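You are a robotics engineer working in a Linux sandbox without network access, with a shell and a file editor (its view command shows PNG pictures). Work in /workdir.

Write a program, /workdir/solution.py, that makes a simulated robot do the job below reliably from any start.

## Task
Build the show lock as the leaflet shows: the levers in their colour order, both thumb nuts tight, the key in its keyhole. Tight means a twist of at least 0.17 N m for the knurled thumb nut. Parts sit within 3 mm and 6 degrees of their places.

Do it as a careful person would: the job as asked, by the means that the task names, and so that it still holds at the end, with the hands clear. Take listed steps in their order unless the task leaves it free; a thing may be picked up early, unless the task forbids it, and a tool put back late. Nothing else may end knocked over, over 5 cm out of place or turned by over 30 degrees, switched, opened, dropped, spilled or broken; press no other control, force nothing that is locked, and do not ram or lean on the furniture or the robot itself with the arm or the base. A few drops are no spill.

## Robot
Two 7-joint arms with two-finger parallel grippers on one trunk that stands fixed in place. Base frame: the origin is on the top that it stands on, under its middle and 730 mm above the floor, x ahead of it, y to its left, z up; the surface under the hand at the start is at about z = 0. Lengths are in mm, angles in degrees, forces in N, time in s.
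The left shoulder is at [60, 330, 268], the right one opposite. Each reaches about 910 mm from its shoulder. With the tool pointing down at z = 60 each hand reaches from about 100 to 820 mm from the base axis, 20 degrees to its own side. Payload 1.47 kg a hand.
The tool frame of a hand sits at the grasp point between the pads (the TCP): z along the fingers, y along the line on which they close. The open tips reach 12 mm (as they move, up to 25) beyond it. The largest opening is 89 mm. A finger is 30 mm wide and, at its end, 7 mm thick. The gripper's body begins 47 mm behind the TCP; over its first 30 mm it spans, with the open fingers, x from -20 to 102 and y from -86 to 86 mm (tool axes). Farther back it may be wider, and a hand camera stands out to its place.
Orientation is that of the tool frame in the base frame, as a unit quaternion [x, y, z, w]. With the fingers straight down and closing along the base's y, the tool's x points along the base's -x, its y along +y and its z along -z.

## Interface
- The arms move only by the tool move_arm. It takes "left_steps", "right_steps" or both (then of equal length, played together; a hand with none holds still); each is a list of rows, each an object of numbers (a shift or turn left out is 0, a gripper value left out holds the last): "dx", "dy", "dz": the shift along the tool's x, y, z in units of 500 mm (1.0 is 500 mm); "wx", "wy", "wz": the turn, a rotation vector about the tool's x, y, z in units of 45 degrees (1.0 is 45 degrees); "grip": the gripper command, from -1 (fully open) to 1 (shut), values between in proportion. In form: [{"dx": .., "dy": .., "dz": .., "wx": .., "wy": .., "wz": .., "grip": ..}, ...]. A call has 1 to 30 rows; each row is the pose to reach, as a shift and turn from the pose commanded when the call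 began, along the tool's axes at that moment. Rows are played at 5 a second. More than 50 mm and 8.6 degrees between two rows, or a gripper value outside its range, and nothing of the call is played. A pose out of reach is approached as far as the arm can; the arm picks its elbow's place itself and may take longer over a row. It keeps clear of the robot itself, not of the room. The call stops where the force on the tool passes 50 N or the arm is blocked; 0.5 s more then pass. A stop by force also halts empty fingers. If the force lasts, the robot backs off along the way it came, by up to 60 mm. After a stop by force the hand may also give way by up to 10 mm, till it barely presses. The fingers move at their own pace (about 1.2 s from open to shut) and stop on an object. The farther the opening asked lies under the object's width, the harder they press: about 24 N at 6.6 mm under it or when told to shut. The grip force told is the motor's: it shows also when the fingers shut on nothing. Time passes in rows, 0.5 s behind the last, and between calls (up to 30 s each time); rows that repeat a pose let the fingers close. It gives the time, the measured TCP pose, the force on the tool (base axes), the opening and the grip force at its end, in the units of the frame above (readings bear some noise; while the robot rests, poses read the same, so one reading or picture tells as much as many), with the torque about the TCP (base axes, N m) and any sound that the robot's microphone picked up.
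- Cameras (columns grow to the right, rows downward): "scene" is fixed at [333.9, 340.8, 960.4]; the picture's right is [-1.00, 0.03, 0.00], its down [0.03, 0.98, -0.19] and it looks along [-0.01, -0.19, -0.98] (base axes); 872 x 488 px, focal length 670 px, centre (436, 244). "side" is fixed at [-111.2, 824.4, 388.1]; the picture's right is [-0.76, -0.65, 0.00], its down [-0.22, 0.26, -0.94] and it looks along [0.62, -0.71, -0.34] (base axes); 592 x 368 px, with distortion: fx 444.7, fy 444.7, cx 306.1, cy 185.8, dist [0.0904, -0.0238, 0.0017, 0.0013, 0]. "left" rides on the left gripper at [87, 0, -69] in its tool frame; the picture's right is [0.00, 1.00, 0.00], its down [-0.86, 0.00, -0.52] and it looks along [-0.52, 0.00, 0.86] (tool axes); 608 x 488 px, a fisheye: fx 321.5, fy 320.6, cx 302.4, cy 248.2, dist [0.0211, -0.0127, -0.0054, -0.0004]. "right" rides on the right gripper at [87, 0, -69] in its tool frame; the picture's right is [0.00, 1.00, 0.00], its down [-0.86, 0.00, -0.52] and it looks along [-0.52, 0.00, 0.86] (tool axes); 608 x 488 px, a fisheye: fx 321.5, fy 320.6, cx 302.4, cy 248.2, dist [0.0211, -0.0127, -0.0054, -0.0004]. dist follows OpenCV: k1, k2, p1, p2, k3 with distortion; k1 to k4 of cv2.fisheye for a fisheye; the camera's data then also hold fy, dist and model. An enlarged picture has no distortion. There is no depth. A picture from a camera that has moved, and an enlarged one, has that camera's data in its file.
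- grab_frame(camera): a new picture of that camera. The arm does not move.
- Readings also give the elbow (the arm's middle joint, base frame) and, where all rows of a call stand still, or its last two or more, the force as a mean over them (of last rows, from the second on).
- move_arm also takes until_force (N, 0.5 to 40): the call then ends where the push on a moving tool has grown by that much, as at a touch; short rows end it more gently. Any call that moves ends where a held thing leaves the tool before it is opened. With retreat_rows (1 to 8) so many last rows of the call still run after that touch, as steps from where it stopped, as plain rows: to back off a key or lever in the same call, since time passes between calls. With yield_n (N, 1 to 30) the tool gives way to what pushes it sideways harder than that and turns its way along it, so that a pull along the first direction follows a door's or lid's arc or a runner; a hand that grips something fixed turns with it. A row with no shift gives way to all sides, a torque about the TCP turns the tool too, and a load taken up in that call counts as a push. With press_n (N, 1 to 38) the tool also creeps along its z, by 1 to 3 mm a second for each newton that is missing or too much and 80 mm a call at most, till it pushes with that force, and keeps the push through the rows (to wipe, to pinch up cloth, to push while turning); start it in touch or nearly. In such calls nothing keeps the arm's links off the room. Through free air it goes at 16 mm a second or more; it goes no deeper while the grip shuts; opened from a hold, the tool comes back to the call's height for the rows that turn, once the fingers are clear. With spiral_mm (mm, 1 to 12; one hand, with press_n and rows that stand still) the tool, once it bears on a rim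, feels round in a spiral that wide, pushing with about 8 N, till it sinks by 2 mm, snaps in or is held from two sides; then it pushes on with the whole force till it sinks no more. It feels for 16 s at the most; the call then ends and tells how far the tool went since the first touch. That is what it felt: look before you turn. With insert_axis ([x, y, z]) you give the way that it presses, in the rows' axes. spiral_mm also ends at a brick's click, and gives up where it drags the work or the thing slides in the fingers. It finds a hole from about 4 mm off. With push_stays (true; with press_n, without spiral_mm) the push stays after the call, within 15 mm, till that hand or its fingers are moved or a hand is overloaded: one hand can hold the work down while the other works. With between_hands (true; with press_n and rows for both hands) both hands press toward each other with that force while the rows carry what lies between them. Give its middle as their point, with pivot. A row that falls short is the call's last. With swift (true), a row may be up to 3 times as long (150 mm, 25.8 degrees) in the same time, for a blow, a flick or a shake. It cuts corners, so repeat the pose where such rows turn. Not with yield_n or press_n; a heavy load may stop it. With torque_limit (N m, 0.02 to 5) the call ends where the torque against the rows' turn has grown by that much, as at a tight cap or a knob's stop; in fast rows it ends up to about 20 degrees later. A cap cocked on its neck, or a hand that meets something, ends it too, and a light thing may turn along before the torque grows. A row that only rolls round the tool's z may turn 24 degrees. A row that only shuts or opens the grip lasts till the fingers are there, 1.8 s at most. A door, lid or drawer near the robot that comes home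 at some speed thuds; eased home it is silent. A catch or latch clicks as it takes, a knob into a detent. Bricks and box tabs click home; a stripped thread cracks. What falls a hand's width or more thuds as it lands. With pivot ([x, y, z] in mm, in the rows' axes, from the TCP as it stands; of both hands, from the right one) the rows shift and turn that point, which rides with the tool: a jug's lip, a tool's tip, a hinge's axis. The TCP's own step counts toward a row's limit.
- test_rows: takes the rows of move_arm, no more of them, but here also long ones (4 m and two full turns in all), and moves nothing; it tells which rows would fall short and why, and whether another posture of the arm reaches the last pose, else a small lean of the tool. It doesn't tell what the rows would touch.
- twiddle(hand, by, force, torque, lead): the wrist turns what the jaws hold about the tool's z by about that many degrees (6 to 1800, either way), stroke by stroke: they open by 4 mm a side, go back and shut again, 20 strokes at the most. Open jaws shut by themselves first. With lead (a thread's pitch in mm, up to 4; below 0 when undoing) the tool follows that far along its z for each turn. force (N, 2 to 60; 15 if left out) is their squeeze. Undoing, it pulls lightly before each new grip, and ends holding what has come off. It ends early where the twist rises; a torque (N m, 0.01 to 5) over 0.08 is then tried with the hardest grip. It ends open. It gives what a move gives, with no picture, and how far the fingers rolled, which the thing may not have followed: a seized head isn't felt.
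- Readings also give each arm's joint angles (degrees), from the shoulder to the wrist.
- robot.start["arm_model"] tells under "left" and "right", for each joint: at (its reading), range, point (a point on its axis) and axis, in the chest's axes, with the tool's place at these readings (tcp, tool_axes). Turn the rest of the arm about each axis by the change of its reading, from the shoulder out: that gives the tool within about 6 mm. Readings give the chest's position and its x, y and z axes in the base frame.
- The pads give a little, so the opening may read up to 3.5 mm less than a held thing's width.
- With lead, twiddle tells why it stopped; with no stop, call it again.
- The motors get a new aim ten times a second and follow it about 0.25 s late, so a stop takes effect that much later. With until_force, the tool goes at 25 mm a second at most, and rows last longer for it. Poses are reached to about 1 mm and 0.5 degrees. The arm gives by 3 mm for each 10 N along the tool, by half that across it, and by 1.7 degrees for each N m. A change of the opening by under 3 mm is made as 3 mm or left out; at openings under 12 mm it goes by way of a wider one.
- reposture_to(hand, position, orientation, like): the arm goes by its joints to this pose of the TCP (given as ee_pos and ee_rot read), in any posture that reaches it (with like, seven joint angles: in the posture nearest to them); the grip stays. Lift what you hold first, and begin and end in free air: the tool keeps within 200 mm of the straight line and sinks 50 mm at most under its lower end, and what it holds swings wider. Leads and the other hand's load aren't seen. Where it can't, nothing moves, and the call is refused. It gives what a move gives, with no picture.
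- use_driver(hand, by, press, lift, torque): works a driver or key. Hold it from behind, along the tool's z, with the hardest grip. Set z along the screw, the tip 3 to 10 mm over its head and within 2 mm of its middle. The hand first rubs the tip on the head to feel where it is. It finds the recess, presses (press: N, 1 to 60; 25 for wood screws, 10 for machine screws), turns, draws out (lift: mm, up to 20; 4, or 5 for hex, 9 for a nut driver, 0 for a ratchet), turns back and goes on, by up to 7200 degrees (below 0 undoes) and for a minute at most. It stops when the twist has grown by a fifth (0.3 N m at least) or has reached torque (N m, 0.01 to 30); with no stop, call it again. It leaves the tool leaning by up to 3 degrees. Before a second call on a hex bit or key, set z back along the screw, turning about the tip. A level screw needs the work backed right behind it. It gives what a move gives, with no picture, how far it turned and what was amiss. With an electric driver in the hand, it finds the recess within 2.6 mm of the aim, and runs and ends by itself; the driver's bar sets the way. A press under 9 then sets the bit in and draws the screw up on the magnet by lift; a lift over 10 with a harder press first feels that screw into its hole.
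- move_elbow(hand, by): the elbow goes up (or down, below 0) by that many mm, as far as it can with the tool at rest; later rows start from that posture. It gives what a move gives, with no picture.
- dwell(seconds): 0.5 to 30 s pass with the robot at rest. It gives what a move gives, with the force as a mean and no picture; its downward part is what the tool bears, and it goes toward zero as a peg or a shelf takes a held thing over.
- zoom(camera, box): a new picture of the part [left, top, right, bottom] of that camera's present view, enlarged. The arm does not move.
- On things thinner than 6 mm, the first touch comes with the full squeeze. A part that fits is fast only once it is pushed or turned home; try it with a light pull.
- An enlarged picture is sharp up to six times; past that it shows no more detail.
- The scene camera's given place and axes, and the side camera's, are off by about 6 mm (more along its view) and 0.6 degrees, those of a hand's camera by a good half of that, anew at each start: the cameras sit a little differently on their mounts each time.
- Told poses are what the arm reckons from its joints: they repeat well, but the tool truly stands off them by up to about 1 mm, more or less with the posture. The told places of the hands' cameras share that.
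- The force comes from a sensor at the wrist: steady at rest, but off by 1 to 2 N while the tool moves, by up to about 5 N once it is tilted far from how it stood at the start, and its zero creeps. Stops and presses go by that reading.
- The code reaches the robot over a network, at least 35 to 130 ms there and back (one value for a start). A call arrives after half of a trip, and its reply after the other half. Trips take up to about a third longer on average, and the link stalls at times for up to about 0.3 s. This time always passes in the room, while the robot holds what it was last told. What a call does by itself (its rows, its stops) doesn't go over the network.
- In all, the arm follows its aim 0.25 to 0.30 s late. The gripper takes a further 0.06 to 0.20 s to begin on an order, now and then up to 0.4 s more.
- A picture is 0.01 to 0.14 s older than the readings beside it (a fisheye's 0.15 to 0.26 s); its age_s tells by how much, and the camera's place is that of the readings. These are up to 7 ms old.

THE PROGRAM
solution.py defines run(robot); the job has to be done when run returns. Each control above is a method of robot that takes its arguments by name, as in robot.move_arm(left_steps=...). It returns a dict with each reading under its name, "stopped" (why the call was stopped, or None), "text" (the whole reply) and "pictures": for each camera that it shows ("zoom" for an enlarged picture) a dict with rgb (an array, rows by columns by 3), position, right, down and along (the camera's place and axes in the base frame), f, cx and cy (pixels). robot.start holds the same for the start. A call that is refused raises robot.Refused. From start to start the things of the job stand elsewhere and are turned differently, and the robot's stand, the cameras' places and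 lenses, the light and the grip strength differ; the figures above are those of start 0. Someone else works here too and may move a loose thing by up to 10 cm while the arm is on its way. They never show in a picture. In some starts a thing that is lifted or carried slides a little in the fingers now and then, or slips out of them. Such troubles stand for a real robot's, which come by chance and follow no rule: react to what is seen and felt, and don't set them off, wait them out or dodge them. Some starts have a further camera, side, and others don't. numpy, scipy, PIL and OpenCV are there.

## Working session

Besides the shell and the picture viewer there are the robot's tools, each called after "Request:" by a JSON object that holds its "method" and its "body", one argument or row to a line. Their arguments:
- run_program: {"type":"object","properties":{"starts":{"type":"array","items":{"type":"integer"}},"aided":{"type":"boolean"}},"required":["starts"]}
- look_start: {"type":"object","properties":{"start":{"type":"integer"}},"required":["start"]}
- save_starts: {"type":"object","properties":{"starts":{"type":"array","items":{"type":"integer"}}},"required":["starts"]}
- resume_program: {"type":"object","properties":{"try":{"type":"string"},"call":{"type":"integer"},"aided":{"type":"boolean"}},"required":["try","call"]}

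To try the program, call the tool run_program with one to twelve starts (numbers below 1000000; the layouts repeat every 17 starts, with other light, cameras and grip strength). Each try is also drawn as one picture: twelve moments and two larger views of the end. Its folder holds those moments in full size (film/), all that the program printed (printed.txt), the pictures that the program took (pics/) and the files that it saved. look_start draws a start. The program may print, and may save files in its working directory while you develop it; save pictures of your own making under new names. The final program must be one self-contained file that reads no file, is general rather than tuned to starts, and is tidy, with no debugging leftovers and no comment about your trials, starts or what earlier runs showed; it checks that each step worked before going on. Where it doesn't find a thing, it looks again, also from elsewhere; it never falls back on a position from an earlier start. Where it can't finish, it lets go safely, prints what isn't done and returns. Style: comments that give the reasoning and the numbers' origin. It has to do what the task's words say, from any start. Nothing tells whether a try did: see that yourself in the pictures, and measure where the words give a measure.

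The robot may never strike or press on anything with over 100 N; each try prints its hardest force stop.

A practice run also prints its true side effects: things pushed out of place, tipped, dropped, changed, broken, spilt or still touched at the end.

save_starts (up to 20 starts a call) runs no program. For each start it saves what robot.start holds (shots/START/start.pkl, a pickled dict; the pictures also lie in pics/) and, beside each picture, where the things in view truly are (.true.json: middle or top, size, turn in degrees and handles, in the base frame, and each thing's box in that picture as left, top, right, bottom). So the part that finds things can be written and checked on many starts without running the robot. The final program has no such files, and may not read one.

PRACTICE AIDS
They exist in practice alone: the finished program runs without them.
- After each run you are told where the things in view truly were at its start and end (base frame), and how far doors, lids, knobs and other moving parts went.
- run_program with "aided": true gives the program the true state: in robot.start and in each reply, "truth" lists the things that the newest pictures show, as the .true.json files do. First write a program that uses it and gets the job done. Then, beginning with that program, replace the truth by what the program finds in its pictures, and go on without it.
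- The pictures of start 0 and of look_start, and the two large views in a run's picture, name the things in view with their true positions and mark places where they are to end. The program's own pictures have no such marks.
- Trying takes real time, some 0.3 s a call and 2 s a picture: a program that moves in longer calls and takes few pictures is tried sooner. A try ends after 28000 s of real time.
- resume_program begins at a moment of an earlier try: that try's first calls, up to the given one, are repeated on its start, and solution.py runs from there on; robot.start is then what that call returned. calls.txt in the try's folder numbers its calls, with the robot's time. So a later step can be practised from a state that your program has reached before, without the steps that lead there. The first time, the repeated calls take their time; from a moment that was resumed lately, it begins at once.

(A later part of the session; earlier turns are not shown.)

```bash
cd /workdir; cat src/00_head.py src/10_geometry.py src/40_arm.py
```

```text
"""Builds the show lock as its leaflet shows.

The hand cameras do all the seeing. Each thing has an edge model; colour says where to look,
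and fitting the model to an enlarged picture says exactly where it is. The cameras are first
calibrated on the lock case. Before a part goes in, the part in the fingers and the case are
measured from the same spot, so that slips and the arm's own errors cancel. Every step is
checked by touch and by sight before the next begins.

Sizes were measured on close pictures of the parts, seats on the leaflet's view from above.
"""
from collections import Counter, namedtuple
from contextlib import suppress
from dataclasses import dataclass, field
from functools import cache, cached_property
from itertools import chain, compress, islice, product

import cv2
import numpy as np
from numpy.linalg import inv
from scipy.optimize import least_squares
from scipy.spatial import ConvexHull
from scipy.spatial.transform import Rotation


class Trouble(Exception):
    """A step did not work out; it may be worth another attempt."""


# ---------------------------------------------------------------------------------------
# Poses: 4 x 4 matrices, millimetres and degrees
# ---------------------------------------------------------------------------------------

UP = np.array([0.0, 0.0, 1.0])


def pose(x=0.0, y=0.0, z=0.0, yaw=0.0, pitch=0.0, roll=0.0):
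    T = np.eye(4)
    T[:3, :3] = Rotation.from_euler("ZYX", [yaw, pitch, roll], degrees=True).as_matrix()
    T[:3, 3] = x, y, z
    return T


def step(v):
    """The pose of a 6-vector: a shift and a rotation vector in degrees."""
    T = np.eye(4)
    T[:3, :3] = cv2.Rodrigues(np.radians(np.asarray(v[3:], float)))[0]
    T[:3, 3] = v[:3]
    return T


def between(A, B):
    """The 6-vector that leads from A to B, in A's axes."""
    D = inv(A) @ B
    return np.r_[D[:3, 3], Rotation.from_matrix(D[:3, :3]).as_rotvec(degrees=True)]


def apply(T, points):
    return np.asarray(points, float) @ T[:3, :3].T + T[:3, 3]


def unit(v):
    return v / (np.linalg.norm(v, axis=-1, keepdims=True) + 1e-12)


def angle(a, b):
    return np.degrees(np.arccos(np.clip(unit(a) @ unit(b), -1, 1)))


def raised(T, dz):
    return pose(z=dz) @ T


def yaw_of(T):
    return np.degrees(np.arctan2(T[1, 0], T[0, 0]))


def lean_of(T):
    """Angle between the pose's z axis and straight up."""
    return angle(T[:3, 2], UP)


def wrap(angle, period=360.0):
    return (angle + period / 2) % period - period / 2


def downward(x, y, z, yaw, tilt=0.0):
    """Tool pointing down, its camera looking toward yaw; tilt swings the fingers that way."""
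    return pose(x, y, z, yaw, pitch=180 - tilt)


# ---------------------------------------------------------------------------------------
# An arm with its gripper and camera
# ---------------------------------------------------------------------------------------

OPEN = 88.7
CARRY = 165.0       # TCP height at which any held part passes over the key, the tallest thing
ELBOW_ROOM = 240.0  # from this distance to its shoulder on, a hand can take any twist
SWUNG = [-150, 44, 121, 113, -37, 94, 33]  # joints of the left arm with its elbow behind it


def tip_reach(gap):
    """How far the finger tips reach beyond the TCP (felt on the table at these openings)."""
    return np.interp(gap, [0, 13, 22, 31, 40, 53, 67, OPEN],
                     [24.8, 25.5, 25.4, 25.0, 24.4, 22.8, 19.8, 12.0])


def finger_shape(gap):
    """Both fingers in the tool's frame: a plate, and a narrower backing that ends short of it.

    They are drawn 0.7 mm too thick, because edges that sink into the soft pads mislead.
    """
    tip, y = tip_reach(gap), gap / 2
    return Shape(*(Prism(rect(-half, half, *sorted((side * near, side * far))), tip - 60, end, (), "")
                   for side in (1, -1)
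                   for half, near, far, end in ((15.5, y - 0.7, y + 7.5, tip + 0.5),
                                                (8.5, y + 7, y + 14, tip - 6))))


@cache
def pad_points(gap):
    """Points just inside both fingers' plates, in the tool's frame."""
    return np.array([(x, side * (gap / 2 + out), tip_reach(gap) - up) for x, side, out, up
                     in product(np.arange(-15, 16, 2.5), (1, -1), (0.8, 5), np.arange(0, 40, 2.5))])


@cache
def hand_points(gap):
    """Points on the hand's outside, in the tool's frame, for keeping it clear of things."""
    tip, y = tip_reach(gap), gap / 2
    half = [(x, y + out, tip) for x in range(-15, 16, 3) for out in (0, 3.5, 7)]
    half += [(x, y + out, tip - up) for x in (-15, 15) for out in (0, 7) for up in range(4, 40, 5)]
    half += [(x, y + out, tip - 7) for x in range(-8, 9, 4) for out in (10, 13)]
    half += [(x, y + 14, tip - 40) for x in (-14, 14)]
    half += [(0, y + 30, tip - 55), (0, y + 47, tip - 66)]
    half += [(x, b, z) for b in (0, 25, 48) for x, z in ((-20, -47), (24, -47))]
    half += [(x, b, z) for b in (0, 22) for x, z in ((-56, -76), (-56, -116), (68, -72),
                                                     (87, -57), (105, -66), (105, -100))]
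    half += [(r * np.cos(a), r * np.sin(a), z) for a in np.linspace(0, np.pi, 5)
             for r, z in ((45, -130), (45, -190), (55, -250), (55, -310))]
    return np.vstack([half, np.multiply(half, [1, -1, 1])])


def eased(length, stride):
    """Shares of a way, row by row: speeding up and slowing down, no row longer than stride."""
    n = int(1.5 * length / stride) + 2
    u = np.arange(1, n + 1) / n
    return u * u * (3 - 2 * u)


class Arm:
    def __init__(self, robot, side, readings):
        self.robot, self.side, self.readings = robot, side, readings
        self.sign = 1 if side == "left" else -1
        # The right forearm passes over other people's things, so it must not come down low.
        self.most_tilt = 71 if side == "left" else 46
        self.shoulder = np.add(robot.start["arm_model"][side]["point"][0],
                               robot.start["chest position"])
        self.lens = robot.start["pictures"][side]
        self.mount = inv(self.pose) @ View(self.lens).told
        self.fix, self.calibrated, self.stuck = np.eye(4), False, False

    # --- readings

    def call(self, name, **arguments):
        try:
            reply = getattr(self.robot, name)(**arguments)
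        except self.robot.Refused as refusal:
            raise Trouble(f"{name} was refused: {refusal}") from refusal
        self.readings.update({k: v for k, v in reply.items() if k.startswith(("left_", "right_"))})
        return reply

    @property
    def pose(self):
        T = np.eye(4)
        T[:3, :3] = Rotation.from_quat(self.readings[self.side + "_ee_rot"]).as_matrix()
        T[:3, 3] = self.readings[self.side + "_ee_pos"]
        return T

    @property
    def gap(self):
        return self.readings[self.side + "_finger_gap"]

    @property
    def joints(self):
        return self.readings[self.side + "_joint angles"]

    # --- plain moves

    def rows(self, poses):
        rows, start, last = [], self.pose, np.zeros(3)
        for T in poses:
            v = between(start, T)
            other_way = v[3:] * (1 - 360 / (np.linalg.norm(v[3:]) + 1e-9))
            last = min(v[3:], other_way, key=lambda w: np.linalg.norm(w - last))
            rows.append(dict(zip(("dx", "dy", "dz", "wx", "wy", "wz"),
                                 np.r_[v[:3] / 500, last / 45].tolist())))
        return {self.side + "_steps": rows}

    def play(self, poses, **options):
        """Runs through the poses; returns why it was stopped, if it was."""
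        for i in range(0, len(poses), 30):
            stopped = self.call("move_arm", **self.rows(poses[i:i + 30]), **options)["stopped"]
            if stopped and "left the tool" in stopped:
                raise Trouble("the part has slipped out of the fingers")
            if stopped:
                return stopped
        return None

    def line(self, target, stride=30.0, start=None):
        start = self.pose if start is None else start
        v = between(start, target)
        length = max(np.linalg.norm(v[:3]), np.linalg.norm(v[3:]) * stride / 6)
        return [start @ step(v * s) for s in eased(length, stride)]

    def run(self, poses):
        stopped = self.play(poses)
        if stopped:
            raise Trouble(f"the {self.side} arm was stopped: {stopped}")
        if np.abs(between(self.pose, poses[-1])).max() > 6:
            self.stuck = True
            raise Trouble(f"the {self.side} arm has fallen short of its goal")

    def move(self, target, stride=30.0):
        self.run(self.line(target, stride) + [target] * 2)

    def settle(self, target):
        """The motors' aim comes in steps of 1 mm and 0.46 degrees; this finds the nearest."""
        if np.abs(between(self.pose, target)).max() > 2:
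            self.move(target, 12)
        for _ in range(4):
            shift, turn = (target - self.pose)[:3, 3], between(self.pose, target)[3:]
            shift *= np.abs(shift) > 0.55
            turn *= np.abs(turn) > 0.33
            if not shift.any() and not turn.any():
                return
            self.run([pose(*shift) @ self.pose @ step(np.r_[0, 0, 0, turn])] * 3)

    def feel(self, target, force=4.0, stride=2.0):
        """Goes straight to the target but stops at a touch; returns the way that is left."""
        start = self.pose
        v = between(start, target)
        n = int(np.linalg.norm(v[:3]) / stride) + 1
        self.play([start @ step(v * k / n) for k in range(1, n + 1)] + [target], until_force=force)
        return between(self.pose, target)[:3] @ v[:3] / (np.linalg.norm(v[:3]) + 1e-9)

    def set_gap(self, gap):
        grip = float(np.clip(1 - 2 * gap / OPEN, -1, 1))
        self.call("move_arm", **{self.side + "_steps": [{"grip": grip}] * 2})

    # --- longer ways

    def polar(self, T):
        """Bearing and distance from the shoulder, height, the wrist's twist, and its lean."""
        dx, dy = T[:2, 3] - self.shoulder[:2]
        bearing, yaw = np.degrees(np.arctan2(dy, dx)), yaw_of(T) + 180
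        lean = between(downward(*T[:3, 3], yaw), T)[3:]
        return np.r_[bearing, np.hypot(dx, dy), T[2, 3], wrap(yaw - bearing - 180), lean]

    def from_polar(self, p):
        a = np.radians(p[0])
        x, y = self.shoulder[:2] + p[1] * np.array([np.cos(a), np.sin(a)])
        return downward(x, y, p[2], p[3] + p[0] + 180) @ step(np.r_[0, 0, 0, p[4:]])

    def way(self, goal):
        """Up, round the shoulder and down. The wrist never twists through its end stop."""
        a, b = self.polar(self.pose), self.polar(goal)
        joint = self.sign * self.joints[6]
        a[3] = joint + wrap(a[3] - joint)
        high = [np.maximum(p, np.r_[-999, ELBOW_ROOM, CARRY, [-999] * 4]) for p in (a, b)]
        # Farther to the side than this stand the camera's post and the other arm.
        ahead = [np.r_[np.clip(p[0], -68, 68), p[1:]] for p in high]
        corners = [a, high[0], *ahead, high[1], b]
        poses = []
        for p, q in zip(corners, corners[1:]):
            d = q - p
            turn = np.linalg.norm(np.r_[d[0] + d[3], d[4:]]) + np.linalg.norm(d[4:]) / 2
            length = max(np.linalg.norm([np.radians(d[0]) * max(p[1], q[1]), d[1], d[2]]), 5 * turn)
            if length > 0.5:
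                poses += [self.from_polar(p + d * s) for s in eased(length, 38)]
        return poses + [goal]

    def reaches(self, goal, *then):
        poses = self.way(goal)
        keep = np.unique(np.linspace(0, len(poses) - 1, 30 - len(then)).round().astype(int))
        try:
            reply = self.call("test_rows", **self.rows([poses[i] for i in keep] + list(then)))
        except Trouble:
            return False
        return "every row is in reach" in reply["text"]

    def travel(self, goal):
        self.run(self.way(goal) + [goal])

    def retire(self, bearing, swung=False):
        """Goes out into free air and sorts the joints there; the left shoulder may swing round."""
        twist = 0 if swung else np.clip(self.polar(self.pose)[3], -90, 90)
        T = self.from_polar([bearing, 400, 330, twist, 0, 0, 0])
        if self.reaches(T):
            self.travel(T)
        like = SWUNG if swung else [-self.sign * float(bearing), -20, 0, 120, 0, 75, self.sign * twist]
        self.call("reposture_to", hand=self.side, position=T[:3, 3].tolist(), like=like,
                  orientation=Rotation.from_matrix(T[:3, :3]).as_quat().tolist())
        self.stuck = False

    def unwind(self):
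        """Long ways can wind the shoulder's joints against each other, toward their stops."""
        if self.stuck or abs(self.joints[2]) > 40:
            self.retire(np.clip(self.polar(self.pose)[0], -40, 55))

    def strain(self, T):
        """A rough measure of how awkward a pose is; infinite if it is not worth testing."""
        wrist = apply(T, [0, 0, -300])[:2]
        own, other = (np.linalg.norm(wrist - self.shoulder[:2] * [1, side]) for side in (1, -1))
        # If the tool points far outward, the wrist flips over and the elbow drops.
        tilt, outward = 180 - lean_of(T), 90 - angle(T[:3, 2], (T[:3, 3] - self.shoulder) * [1, 1, 0])
        if (not 165 < own < 735 or other < 110 or tilt > self.most_tilt
                or outward > (40 if tilt < 46 else 15)):
            return np.inf
        twist = abs(self.polar(T)[3])
        return (max(0, ELBOW_ROOM - own) / 10 + max(0, own - 650) / 12 + max(0, 190 - other) / 15
                + max(0, twist - 140) / 10 + twist / 300)

    # --- seeing

    def aim(self, point, distance, twist, tilt, apart_from=None):
        """Takes the camera to where it looks straight at the point; False if it cannot.

        If another eye is given, the two have to look from directions 20 degrees apart.
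        """
        T = downward(0, 0, 0, self.polar(pose(*point))[0] + 180 + twist, tilt)
        eye = point - distance * (T @ self.mount)[:3, 2]
        if apart_from is not None and angle(eye - point, apart_from - point) < 20:
            return False
        T = pose(*(eye - (T @ self.mount)[:3, 3])) @ T
        if not self.reaches(T):
            return False
        self.travel(T)
        self.rest()
        return True

    def rest(self):
        """A picture is up to 0.26 s older than its pose, so the arm has to stand still first."""
        self.call("dwell", seconds=0.5)

    def view(self, picture):
        return View(picture, self.fix, [(finger_shape(self.gap), self.pose)])

    def look(self):
        return self.view(self.call("grab_frame", camera=self.side)["pictures"][self.side])

    def look_closely(self, points, margin):
        """An enlarged picture that just holds the points, with a margin (mm) round them."""
        lens = View(self.lens)
        lens.pose = self.pose @ self.mount @ self.fix
        height, width = lens.image.shape[:2]
        uv = np.clip(lens.project(points), 0, [width, height])
        margin *= self.lens["f"] / np.linalg.norm(points.mean(0) - lens.eye)
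        half = np.clip(np.ptp(uv, axis=0).max() / 2 + margin, width / 12, height / 2)
        middle = np.clip((uv.min(0) + uv.max(0)) / 2, half, [width - half, height - half])
        box = np.r_[middle - half, middle + half].tolist()
        return self.view(self.call("zoom", camera=self.side, box=box)["pictures"]["zoom"])
```

```bash
cd /workdir; cat src/45_job.py src/50_table.py src/65_plan.py
```

```text
# ---------------------------------------------------------------------------------------
# The job: which parts, in what order, where they go and how they are held
# ---------------------------------------------------------------------------------------

# pose is the tool's in the part's frame; the penalty ranks grips that would all do.
Grip = namedtuple("Grip", "pose width penalty", defaults=(0.0,))
# A place where the pads can close on a part, across its x, y or z, or on a round section.
Pinch = namedtuple("Pinch", "point across width")
X, Y, Z, ROUND = 0, 1, 2, None
ALL_ROUND = range(0, 360, 20)
# Any farther, and the camera (positive tilts) or the gripper's body would meet the table.
TILTS = (0, 15, -15, 25, 35, -30, -45, -55)


def grips(x, y, tip, width, yaws, penalty=0.0):
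    """Upright grips with the finger tips at (x, y, tip)."""
    return [Grip(downward(x, y, tip + tip_reach(width), yaw), width, penalty) for yaw in yaws]


def corner_grips(frame, x, z, depth, width, yaws_and_tilts, penalty):
    """Tilted grips. The fingers' lower edge passes through (x, 0, z) and ends depth beyond it."""
    return [Grip(frame @ downward(x, 0, z, yaw, tilt) @ pose(-15 * np.sign(tilt), 0, depth - tip_reach(width)),
                 width, penalty) for yaw, tilt in yaws_and_tilts]


@dataclass(eq=False)
class Part:
    name: str
    shape: Shape
    colour: str
    patch: tuple             # least and greatest area of that colour, seen from above
    period: int = 360        # it is the same after this turn; 0 if it is round
    rests: tuple = (0,)      # heights at which it waits
    seat: np.ndarray = None  # its place in the case
    entry: float = 0.0       # height of its underside just above what it has to go into or over
    grips: list = field(default_factory=list)    # those that it can be put in with
    pinches: list = field(default_factory=list)  # for moving it to a better place first
    turners: list = field(default_factory=list)  # grips for turning it right side up
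    flips: bool = False      # it is the same upside down
    snag: float = 6.0        # least height above its place at which it could get stuck
    pose: np.ndarray = None  # on the table, or in the case once it is seated
    seated: bool = False
    last_seen: np.ndarray = None
    failed: list = field(default_factory=list)   # poses that have been tried in vain
    fumbles: int = 0         # how often in a row it could not be taken

    @property
    def turns(self):
        return range(0, 360, self.period) if self.period else ALL_ROUND

    def failures(self, T, within=15):
        return sum(np.abs(between(T, U)).max() < within for U in self.failed)

    def off_upright(self, down):
        """How far it would be from lying as it can be put in from; the key may lie flat."""
        turn = angle(down, -UP)
        return abs(turn - 90) if self.shape is KEY else min(turn, 180 - turn) if self.flips else turn

    def pinch_grips(self):
        """Ways to pinch it however it lies, with the tool tilted about its closing line."""
        floor = self.shape.lowest(self.pose) + 0.8
        for point, across, width in self.pinches:
            point, axis = apply(self.pose, point), self.pose[:3, Z if across is ROUND else across]
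            bearing, rise = np.degrees(np.arctan2(axis[1], axis[0])), 90 - angle(axis, UP)
            if across is ROUND:
                sides = product(ALL_ROUND if abs(rise) > 72 else (bearing, bearing + 180), [0])
            else:
                # A slight lean is put right by the pads as they close.
                roll = rise * (abs(rise) > 8)
                sides = [(bearing - 90, roll), (bearing + 90, -roll)] if abs(rise) < 35 else []
            for (yaw, roll), tilt, x in product(sides, TILTS, range(-10, 11, 5)):
                # The point lies x off the pads' middle, and no deeper in than the floor allows.
                T = pose(*point, yaw, roll=roll) @ downward(0, 0, 0, 0, tilt)
                T = T @ pose(-x, 0, -tip_reach(width))
                deepest = (apply(T, hand_points(width + 2))[:, 2].min() - floor) / -T[2, 2]
                for depth in np.arange(min(9, deepest), min(2.5, point[2] - floor - 0.6), -3):
                    grip = inv(self.pose) @ T @ pose(z=depth)
                    if not self.shape.contains(apply(grip, pad_points(width))).any():
                        yield Grip(grip, width, (abs(tilt) + abs(roll) + abs(x)) / 10 + (9 - depth) / 2)

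    def presses(self):
        """Ways to set the shut fingers on top of it."""
        points = apply(self.pose, self.shape.whole.points)
        middle = apply(self.pose, self.shape.balance)
        for spot in [middle, *(0.7 * points + 0.3 * middle)[::len(points) // 8]]:
            under = np.linalg.norm(points[:, :2] - spot[:2], axis=1) < 16
            for yaw, tilt in product(range(0, 360, 30), (0, 25)) if under.any() else ():
                yield from corner_grips(inv(self.pose) @ pose(*spot[:2], 0, yaw), 0, points[under, 2].max(),
                                        0, 0, [(0, tilt)], np.linalg.norm(spot - middle) / 10 + tilt / 5)


def parts_in_order():
    parts = [
        # No finger fits between latch and wall, so it is held where its head sticks out. Where
        # the robot's own body is in the way there, the hand leans over the case.
        Part("latch bar", LATCH, "steel", (300, 1800), seat=pose(25, 33, FLOOR), entry=RIM + 3,
             grips=grips(43, 0, 3, 13.4, [0]) + corner_grips(pose(), 28, 24, 23, 13.4, [(0, 25)], 6),
             pinches=[Pinch((31, 0, 10), Y, 13.4), Pinch((31, 0, 10), Z, 20),
                      Pinch((37, -4, 10), X, 27.9), Pinch((37, -4, 16), X, 27.9),
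                      *(Pinch((x, 0, 4), *side) for x in (-25, 0) for side in ((Y, 5.7), (Z, 8)))]),
        # The pivot stands at the very end of the bolt's slot; 0.3 mm inward gives it room.
        Part("bolt", BOLT, "brass", (1300, 4000), seat=pose(21.4, 2, FLOOR), entry=RIM + 3,
             grips=grips(36.9, 0, 7, 37.4, [90, 270]),
             pinches=[Pinch((30, 0, 10.6), Y, 21.6), Pinch((34, 0, 10.6), Z, 20),
                      Pinch((44, 0, 10.6), Y, 21.6), Pinch((44, 0, 10.6), Z, 20),
                      Pinch((36.9, 0, 11), X, 37.4), Pinch((36.9, 0, 16), X, 37.4),
                      Pinch((0, 0, 1.8), Y, 16)]),
        # Holding the sleeve 3 mm off centre keeps the fingers from the wall.
        Part("sleeve", SLEEVE, "copper", (50, 600), seat=pose(*KEYWAY, FLOOR), entry=FLOOR + 7,
             grips=grips(0, 3, 13, 15, [90, 270]), flips=True, snag=4,
             pinches=[Pinch((0, 0, z), ROUND, 15) for z in (4.5, 11.5, 18.5)]
             + [Pinch((0, 0, 11.5), Z, 23)]),
        Part("follower", FOLLOWER, "brass", (130, 900), 180, seat=pose(*FOLLOWER_SEAT, FLOOR),
             entry=FLOOR + 7, grips=grips(0, 0, 25.3, 13.6, ALL_ROUND), snag=3.5,
             pinches=[Pinch((0, 0, z), ROUND, 13.6) for z in (3, 25, 29)] + [Pinch((0, 0, 16), Z, 32)])]
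    # Levers are held at the window end, where the fingers miss the sleeve. On their ribs the
    # finger tips can reach below them.
    for layer, name in enumerate(("red", "blue", "gold", "green", "purple")):
        parts.append(Part(name + " lever", LEVER, name.replace("gold", "brass"), (700, 2200),
                          rests=(18, 0), seat=pose(-1, 2, FLOOR + 3.55 + 3 * layer), entry=RIM + 3,
                          grips=grips(27, 0, -1.5, 30, [0, 180]) + grips(27, 0, 0.3, 30, [0, 180], 9),
                          pinches=[Pinch((3, 0, 1.5), Y, 30), Pinch((18, 0, 1.5), Y, 30),
                                   Pinch((-0.2, 0, 1.5), X, 58.5), Pinch((22, 0, 1.5), Z, 3),
                                   Pinch((-15, 0, 1.5), Z, 3)],
                          turners=corner_grips(pose(z=3, roll=180), 23, 0.2, 0, 30,
                                               [(180, 25), (0, -50)], 3)))
    parts += [
        Part("collar", COLLAR, "steel", (40, 330), 0, (18, 0), seat=pose(*PIVOT, FLOOR + 18.55),
             entry=RIM + 3, grips=grips(0, 0, 0.8, 15, ALL_ROUND), flips=True, snag=3,
             pinches=[Pinch((0, 0, 2.5), ROUND, 15), Pinch((0, 0, 2.5), Z, 4.6)]),
        Part("cover", COVER, "black", (130, 750), rests=(18, 9, 0), seat=pose(0, 0, RIM + 0.1),
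             entry=STUD_TOP + 3, grips=grips(-4, 10, 8, 17, [0, 180]),
             pinches=[Pinch((-4, 10, 17), ROUND, 17)])]
    parts += [Part("nut", NUT, "brass", (250, 750), 0, seat=pose(*stud, RIM + 4.05),
                   entry=STUD_TOP + 3, grips=grips(0, 0, 4.5, 23, ALL_ROUND),
                   pinches=[Pinch((0, 0, z), ROUND, 23) for z in (6, 11)] + [Pinch((0, 0, 6.5), Z, 13)])
              for stud in STUDS]
    # A key that lies flat is taken across its bow, by a hand that leans before and after.
    flat = [grip for side in (0, 180) for grip in corner_grips(
        pose(yaw=side, pitch=90), -64.5, -0.9, 0, 25.8, [(180, -45), (180, -55), (0, 35)], 20)]
    # Its weight is all on its bit's side; with its foot that way too, it stands straight.
    return parts + [Part("key", KEY, "steel", (200, 1000), entry=RIM + 8,
                         seat=pose(KEYWAY[0], KEYWAY[1] - 0.5, FLOOR),
                         grips=grips(0, 0, 57, 4, [90, 270]) + flat,
                         pinches=[Pinch((0, 0, 64.5), Y, 25.8), Pinch((0, -4.3, 12), Y, 14.7)])]


# ---------------------------------------------------------------------------------------
# The table from above: where the hand has room, and where a part may be
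# ---------------------------------------------------------------------------------------

def disc(size):
    return cv2.getStructuringElement(cv2.MORPH_ELLIPSE, (int(size), int(size)))


def opened(mask, size):
    return cv2.morphologyEx(mask.astype(np.uint8), cv2.MORPH_OPEN, np.ones((size, size))) > 0


def covered(view, uv, things, margin):
    """Which of these picture coordinates the things cover, with a margin in pixels."""
    mask = np.zeros(view.image.shape[:2], np.uint8)
    for shape, T in things:
        for block in shape.blocks:
            cv2.fillConvexPoly(mask, cv2.convexHull(view.project(apply(T, block)).astype(np.int32)), 1)
    mask = cv2.dilate(mask, disc(2 * margin + 1))
    return cv2.remap(mask, uv.astype(np.float32), None, cv2.INTER_NEAREST) > 0


class TableMap:
    """A plan of the table in cells of a square millimetre."""

    def __init__(self, feet):
        self.grid = plan_grid(330, 150, 0, 430, 610, 1.0)
        self.free = np.zeros(self.grid.shape[:2], bool)
        self.whiteness = np.zeros(self.free.shape, np.int16)
        # How far each cell is from the robot's own feet. They hide and shade the mat round them.
        self.apart = np.min([np.linalg.norm(self.grid[..., :2] - centre, axis=2) - radius
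                             for centre, radius in feet], axis=0)

    def add(self, view):
        """Wherever one picture shows the mat, nothing stands; paper is white in most of them."""
        uv = view.project(self.grid)
        rays = self.grid - view.eye
        good = view.covers(uv) & (np.hypot(rays[..., 0], rays[..., 1]) < -1.3 * rays[..., 2])
        good &= ~covered(view, uv, view.blockers, 6)
        rgb, mat = view.colours(uv), mat_colour(view.image)
        self.free |= opened(coloured(rgb, mat, "mat") & good, 7)
        self.whiteness += good * (2 * coloured(rgb, mat, "steel") - 1)

    def cells(self, points):
        return np.round(points[..., :2] - self.grid[0, 0, :2]).astype(np.int32)

    def on_mat(self, points):
        j, i = np.clip(self.cells(points), 0, np.array(self.free.shape[::-1]) - 1).T
        return self.free[i, j].all()

    def explain(self, shape, T):
        """What the pictures showed here is a known thing, which is drawn wherever it now is."""
        mask = np.zeros(self.free.shape, np.uint8)
        cv2.fillConvexPoly(mask, cv2.convexHull(self.cells(apply(T, shape.corners))), 1)
        mask = cv2.dilate(mask, disc(17)) > 0
        self.whiteness[mask] = 0
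        if shape.lowest(T) < 5:
            self.free |= mask

    def room(self, things, clutter):
        """Returns a function: by how many mm (up to 14) do these points miss everything?

        clutter is the height assumed for whatever is neither mat nor known. White paper beyond
        the parts is a leaflet, which rises 1.6 mm for each mm, up to 270 mm.
        """
        white = opened((self.whiteness > 0) & ~self.free & (self.grid[..., 0] > 450), 6)
        paper = np.cumsum(cv2.dilate(white.astype(np.uint8), np.ones((41, 1))), axis=1) > 0
        slope = np.minimum(1.6 * np.cumsum(paper, axis=1), 270)
        # To the left of the last of the mat, the table has ended.
        table = np.cumsum(self.free[::-1], axis=0)[::-1] > 0
        unknown = opened(table & ~self.free, 3) & (self.apart > 30)
        heights = np.where(self.apart < 0, 999, np.maximum(slope, clutter) * unknown).astype(np.float32)
        for shape, T in things:
            for prism, block in zip(shape.prisms, shape.blocks):
                corners = apply(T, block)
                cells = self.cells(corners)
                upright = lean_of(T @ prism.frame) < 10
                line = cells[len(cells) // 2:] if upright else cv2.convexHull(cells)
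                layer = cv2.fillPoly(np.zeros_like(heights), [line], corners[:, 2].max())
                heights = np.maximum(heights, layer)
        margins = np.array([0, 1, 2, 4, 8, 14])
        layers = np.array([cv2.dilate(heights, disc(2 * m + 1)) for m in margins])

        def room(points):
            j, i = np.clip(self.cells(points), 0, np.array(heights.shape[::-1]) - 1).T
            # Finger tips may just graze what they stand over; the arm gives that much.
            return margins[(points[:, 2] + 0.5 > layers[:, i, j]).all(1)].max(initial=-1)
        return room


def colour_mark(shape):
    """The point of an upright shape that the middle of its patch of colour shows."""
    return {CASE: (0, 0, 30), BLOCK: (0, 0, 30), COVER: (-4, 10, 16), LATCH: (10, 0, 12),
            BOLT: (6, 0, 12)}.get(shape, (0, 0, 0.6 * shape.high[2]))


def patches(view, part, lookalikes=(), fallen=False):
    """Places where the picture shows about as much of the part's colour as the part has.

    A fallen part may show much less of it, and lie on anything.
    """
    cell, half = 1.2, 0.8 * view.eye[2]
    grid = plan_grid(*view.eye[:2], part.rests[0] + colour_mark(part.shape)[2], half, half, cell)
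    uv = view.project(grid)
    seen = view.covers(uv) & (np.linalg.norm(grid[..., :2] - view.eye[:2], axis=2) < half)
    seen &= ~covered(view, uv, view.blockers, 6)
    rgb, mat = view.colours(uv), mat_colour(view.image)
    ground, wood = coloured(rgb, mat, "mat"), coloured(rgb, mat, "wood")
    mask = coloured(rgb, mat, part.colour) & ~ground & seen & ~covered(view, uv, lookalikes, 2)
    mask = cv2.morphologyEx(opened(mask, 2).astype(np.uint8), cv2.MORPH_CLOSE,
                            disc(7 if part.shape.radius > 35 and part.colour == "steel" else 3))
    # Things lie on the mat or on wooden rests; the leaflet's pictures do not.
    ground |= wood & (len(part.rests) > 1 or fallen)
    ground |= coloured(rgb, mat, "black") & fallen
    _, labels, stats, centres = cv2.connectedComponentsWithStats(mask)
    cut = set(labels[cv2.dilate((~seen).astype(np.uint8), disc(5)) > 0])
    least, most = np.multiply(part.patch, (0.3, 1.5) if fallen else 1) / cell ** 2
    found = []
    for label, (_, _, width, depth, count) in enumerate(stats):
        compact = max(width, depth) * cell < 2 * part.shape.radius + part.shape.high[2] + 4
        if label not in cut and compact and least < count < most:
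            spot = grid[0, 0] + np.r_[centres[label] * cell, 0]
            near = (np.linalg.norm(grid - spot, axis=2) < part.shape.radius + 25) & seen
            if ground[near].mean() > (0.15 if fallen else 0.3):
                found.append(spot)
    return sorted(found, key=lambda spot: np.linalg.norm(spot - view.eye))


def yaw_step(shape):
    """Between turns so close together, the part's ends move by less than 3 mm."""
    return np.clip(150 / shape.radius, 2.5, 10)


def recognise(part, view, spot):
    """Tries the part upright, at every turn and resting height, about the spot of its colour."""
    shape, mark, fits = part.shape, colour_mark(part.shape), []
    for rest in part.rests:
        # The cover may have slid half off its rest.
        leans = [(12, 0), (-12, 0), (0, 14), (0, -14)] if rest == 9 else [(0, 0)]
        poses = [pose(*view.along(spot, rest + mark[2]), yaw, *lean) @ inv(pose(*mark))
                 for yaw in np.arange(0, part.period or 1, yaw_step(shape)) for lean in leans]
        starts = search(shape, view, poses, 6 + 0.15 * shape.radius, 4)
        fits.append(best_fit(shape, starts, [view], lying_freedom(shape)))
    return max(fits, key=lambda f: f.score)


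@cache
def attitudes(part, level):
    """Directions of the part that may point down, on level ground or else anywhere."""
    # A spiral spreads them evenly, 20 degrees apart.
    z, a = np.linspace(-1, 1, 101), 2.4 * np.arange(101)
    chosen = []
    for down in np.c_[np.sqrt(1 - z * z) * np.cos(a), np.sqrt(1 - z * z) * np.sin(a), z]:
        down = part.shape.settles(down) if level else down
        # Long things do not come to rest on end, nor the cover with its knob down.
        on_end = np.ptp(part.shape.corners @ down) > 75 or part.shape is COVER and down[2] > 0
        if not on_end and all(angle(apply(pose(yaw=turn), down), other) > 12
                              for other in chosen for turn in part.turns):
            chosen.append(down)
    return chosen


def recognise_fallen(part, view, spot, known, level):
    """Tries the part in those attitudes, on whatever is known to be there."""
    shape, ray = part.shape, np.array([view.along(spot, z) for z in range(70, 0, -1)])
    floor = max(ray[other.contains(apply(inv(T), ray)), 2].max(initial=0) for other, T in known)
    poses = []
    for down in attitudes(part, level):
        T = shape.laid(pose(), down)
        centre = apply(T, shape.centre)
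        poses += [pose(*view.along(spot, floor + centre[2]), yaw) @ pose(*-centre) @ T
                  for yaw in np.arange(0, 360, 1.5 * yaw_step(shape))]
    starts = search(shape.whole, view, poses, 10 + 0.6 * shape.radius, 12)
    return best_fit(shape.whole, starts, [view], (9, 9, 9, 12, 12, 12), 3,
                    [thing for thing in known if thing[0] is not COVER])


def lying_freedom(shape):
    """A thing at rest may have shifted and turned, but hardly risen or tipped."""
    if shape is COVER:
        return 9, 9, 9, 9, 9, 9
    return 9, 9, (5 if shape is CASE else 0.5), 0.3, 0.3, 9


# ---------------------------------------------------------------------------------------
# Planning: which arm, which grip, and by way of which place
# ---------------------------------------------------------------------------------------

LATCH_OUT = 13.0  # the latch goes in this far out, so that the fingers stay outside the wall
SLACK = 10.0      # the fingers come down this much wider than the part
SNUG = 5.0        # or this much, where there is no more room
CLUTTER = 18.0    # the rests are this high; few other things on the mat are higher

Plan = namedtuple("Plan", "cost arm grip gap target", defaults=(None,))


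def hover(T):
    """Where the hand waits and looks: 115 mm off, partly above and partly behind."""
    return raised(T @ pose(z=-69), 46)


def lift(part, T):
    """The way up with a part, slowly off its rest; the key has to leave its block as well."""
    return raised(T, 12), raised(T, 46 if part.shape is KEY else 13), hover(T)


def pushing(grip, out):
    """The shut fingers, leaning as in that grip, with their edge this far from the latch's nose."""
    # The nose, at y = -6, meets the middle of one finger, 16 mm above its tip.
    return downward(51 + out, -2.5, 20, 0, 180 - lean_of(grip.pose)) @ pose(-15, 0, 16 - tip_reach(0))


def release(arm, part, grip):
    """The best attitude in which to let a held part go: cost, pose, and its pose at rest.

    Best is to end upright, with little to topple and little to fall once the hand is down.
    """
    shape, hand = part.shape, apply(grip.pose, hand_points(grip.width + SNUG))
    attitudes = [np.eye(4)] + [pose(pitch=180)] * part.flips
    attitudes += [downward(0, 0, 0, 0, tilt) @ inv(grip.pose) for tilt in range(-70, 61, 5)]
    options = []
    for T in attitudes:
        if 180 - lean_of(T @ grip.pose) < arm.most_tilt:
            down = shape.settles(-T[2, :3])
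            low = min(shape.lowest(T), apply(T, hand)[:, 2].min())
            cost = part.off_upright(down) / 3 + angle(-T[2, :3], down) / 8 + shape.lowest(T) - low
            T = pose(*-apply(T, shape.centre)[:2], -low) @ T
            options.append((cost, T, down))
    cost, T, down = min(options, key=lambda option: option[0])
    return cost, T, shape.laid(T, down)


class Planner(Bench):
    def endings(self, part):
        """Every way to put the part in that leaves the hand room."""
        # The grips are made to fit the inside of the case; only the key's lean over it.
        room = self.map.room([(shape, T) for shape, T in self.things(part) if part is self.key
                              or np.linalg.norm((T - self.case.pose)[:2, 3]) > 70], 0)
        for arm, grip, turn in product(self.arms, part.grips, part.turns):
            target = part.seat @ pose(LATCH_OUT * (part.shape is LATCH), yaw=turn)
            T = self.case.pose @ target @ grip.pose
            if room(apply(T, hand_points(grip.width))) >= 2:
                cost = 1.5 * arm.strain(T) + grip.penalty + 4 * part.failures(T)
                yield Plan(cost, arm, grip, grip.width + SNUG, target)

    def approaches(self, part):
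        """Returns a function: the ways in which the arms can come at the part with a grip."""
        room, wary = (self.map.room(self.ribs_and_things(part), height) for height in (CLUTTER, 45))

        def ways(grip):
            T = part.pose @ grip.pose
            # Shutting a little too far shows whether anything else would be caught as well.
            if lean_of(T) < 122 or room(apply(T, hand_points(max(0, grip.width - 2)))) < 0:
                return []
            options = []
            for slack, tightness in ((SLACK, 0), (SNUG, 2)) if grip.width else ((0, 0),):
                points = hand_points(grip.width + slack)
                points = np.vstack([apply(T @ pose(z=-back), points) for back in (0, 15, 40)])
                if (margin := room(points)) >= 0:
                    options.append((16 / (2 + margin) + tightness + 4 * (wary(points) < 0), slack))
            if not options:
                return []
            cost, slack = min(options)
            return [Plan(cost + 8 * part.failures(T) + arm.strain(T) + 3 * (arm is not self.active),
                         arm, grip, grip.width + slack) for arm in self.arms if arm.strain(T) < np.inf]
        return ways

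    def can_work(self, arm, part, T, gap):
        """The robot keeps clear of its own left foot, so toward that a little must be to spare."""
        toward = self.left.shoulder[:2] - T[:2, 3]
        if np.linalg.norm(toward) < 220 and abs(arm.gap - gap) > 3.5:
            # Reach is tested with the fingers as they stand.
            arm.set_gap(gap)
        return arm.reaches(hover(T), T, pose(*2 * unit(toward)) @ T, *lift(part, T))

    def first_in_reach(self, part, plans, stations):
        """The cheapest plan whose stations, each a pose and a gap, its arm can reach."""
        plans, tested = sorted((p for p in plans if p.cost < np.inf), key=lambda p: p.cost), {}
        for arm in dict.fromkeys(p.arm for p in plans):
            self.use(arm)
            for plan in [p for p in plans if p.arm is arm][:150]:
                for T, gap in stations(plan):
                    key = arm.side, (np.round(T, 2) + 0.0).tobytes()
                    if key not in tested:
                        tested[key] = self.can_work(arm, part, T, gap)
                    if not tested[key]:
                        break
                else:
                    return plan
        return None

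    def plan(self, part):
        """How to take the part, if it can be; without a target it has to be moved first."""
        def at_part(plan):
            return [(part.pose @ plan.grip.pose, plan.gap)]

        def at_case(plan):
            push = self.case.pose @ part.seat @ pushing(plan.grip, LATCH_OUT + 5), 0
            return ([(self.case.pose @ plan.target @ plan.grip.pose, plan.grip.width + SNUG)]
                    + [push] * (part.shape is LATCH))

        ways, endings = self.approaches(part), list(self.endings(part))
        direct = [way._replace(cost=way.cost + ending.cost, target=ending.target)
                  for ending in endings for way in ways(ending.grip) if way.arm is ending.arm]
        self.ending = self.first_in_reach(part, direct, lambda plan: at_part(plan) + at_case(plan))
        if self.ending:
            return self.ending
        self.ending = self.first_in_reach(part, endings, at_case)
        if not self.ending:
            raise Trouble(f"no arm can reach the place of the {part.name}")
        moves = []
        for grip in chain(part.pinch_grips(), part.turners):
            moves += [way._replace(cost=way.cost + grip.penalty + release(way.arm, part, grip)[0])
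                      for way in ways(grip)]
        return self.first_in_reach(part, moves, at_part)

    def plan_drag(self, part, goal):
        """Where to set the shut fingers on the part, to draw it along to that pose."""
        ways, room = self.approaches(part), self.map.room(self.ribs_and_things(part), CLUTTER)
        track = [part.pose @ step(share * between(part.pose, goal)) for share in (0, 0.5, 1)]
        plans = [way._replace(cost=way.cost + grip.penalty) for grip in part.presses()
                 if min(room(apply(T @ grip.pose, hand_points(0))) for T in track) >= 0
                 for way in ways(grip)]
        return self.first_in_reach(part, plans, lambda p: [(T @ p.grip.pose, 0) for T in track[::2]])

    def ways_out(self, part):
        """Poses close by at which a hemmed-in part would lie more in the open, the best first."""
        room = self.map.room(self.ribs_and_things(part), CLUTTER)
        points = apply(part.pose, part.shape.whole.points)

        def openness(v):
            return self.chance.uniform(0, 4) + sum(
                min(margin, 8) + 8 * (margin >= 0) for share, up in product((0.3, 0.6, 1), (1, 4, 10))
                for margin in [room(points + share * v + [0, 0, up])])

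        shifts = [apply(pose(yaw=a), [length, 0, 0]) for a in range(0, 360, 30) for length in (15, 30)]
        return [pose(*v) @ part.pose for v in sorted(shifts, key=openness, reverse=True)[:4]]

    def free_place(self, arm, part):
        """Where on the mat this arm can let the part go, and how the part will lie there."""
        room, grip, then = self.map.room(self.ribs_and_things(part), 45), self.held, self.ending
        _, T, resting = release(arm, part, grip)
        tool, next_tool = T @ grip.pose, resting @ then.grip.pose
        points = [apply(U, part.shape.points[::6]) * [1, 1, 0] for U in (T, resting)]
        # What stands about may be taller than assumed, so the wrist keeps well above it.
        hand = hand_points(grip.width + SLACK)
        points.append(apply(tool, hand) - np.outer(hand[:, 2] < -120, 60 * UP))
        upright = lean_of(resting) < 10
        if upright:
            points.append(apply(next_tool, hand_points(then.grip.width + SLACK)))
        points, options = np.vstack(points).clip((-np.inf, -np.inf, 0)), []
        for x, y in product(range(160, 480, 20), range(-140, 500, 20)):
            if room(np.array([[x, y, 0]])) == 14 and self.map.on_mat(np.array([[x, y + 90, 0]])):
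                for place in (pose(x, y, 0, yaw) for yaw in range(0, 360, 30)):
                    margin = room(apply(place, points))
                    if margin >= 4 and (cost := arm.strain(place @ tool)) < np.inf:
                        cost += 24 / margin + 4 * part.failures(place, within=50)
                        cost += then.arm.strain(place @ next_tool if upright else place @ tool)
                        # Both arms are at ease from 230 mm off the left foot.
                        cost += max(0, 230 - np.linalg.norm((x, y) - self.left.shoulder[:2])) / 10
                        options.append((cost + np.linalg.norm((place - arm.pose)[:2, 3]) / 300, place))
        for _, place in sorted(options, key=lambda option: option[0])[:60]:
            if arm.reaches(hover(place @ tool), place @ tool):
                part.failed.append(place)
                return place @ T, place @ resting
        raise Trouble(f"there is no free place for the {part.name}")
```

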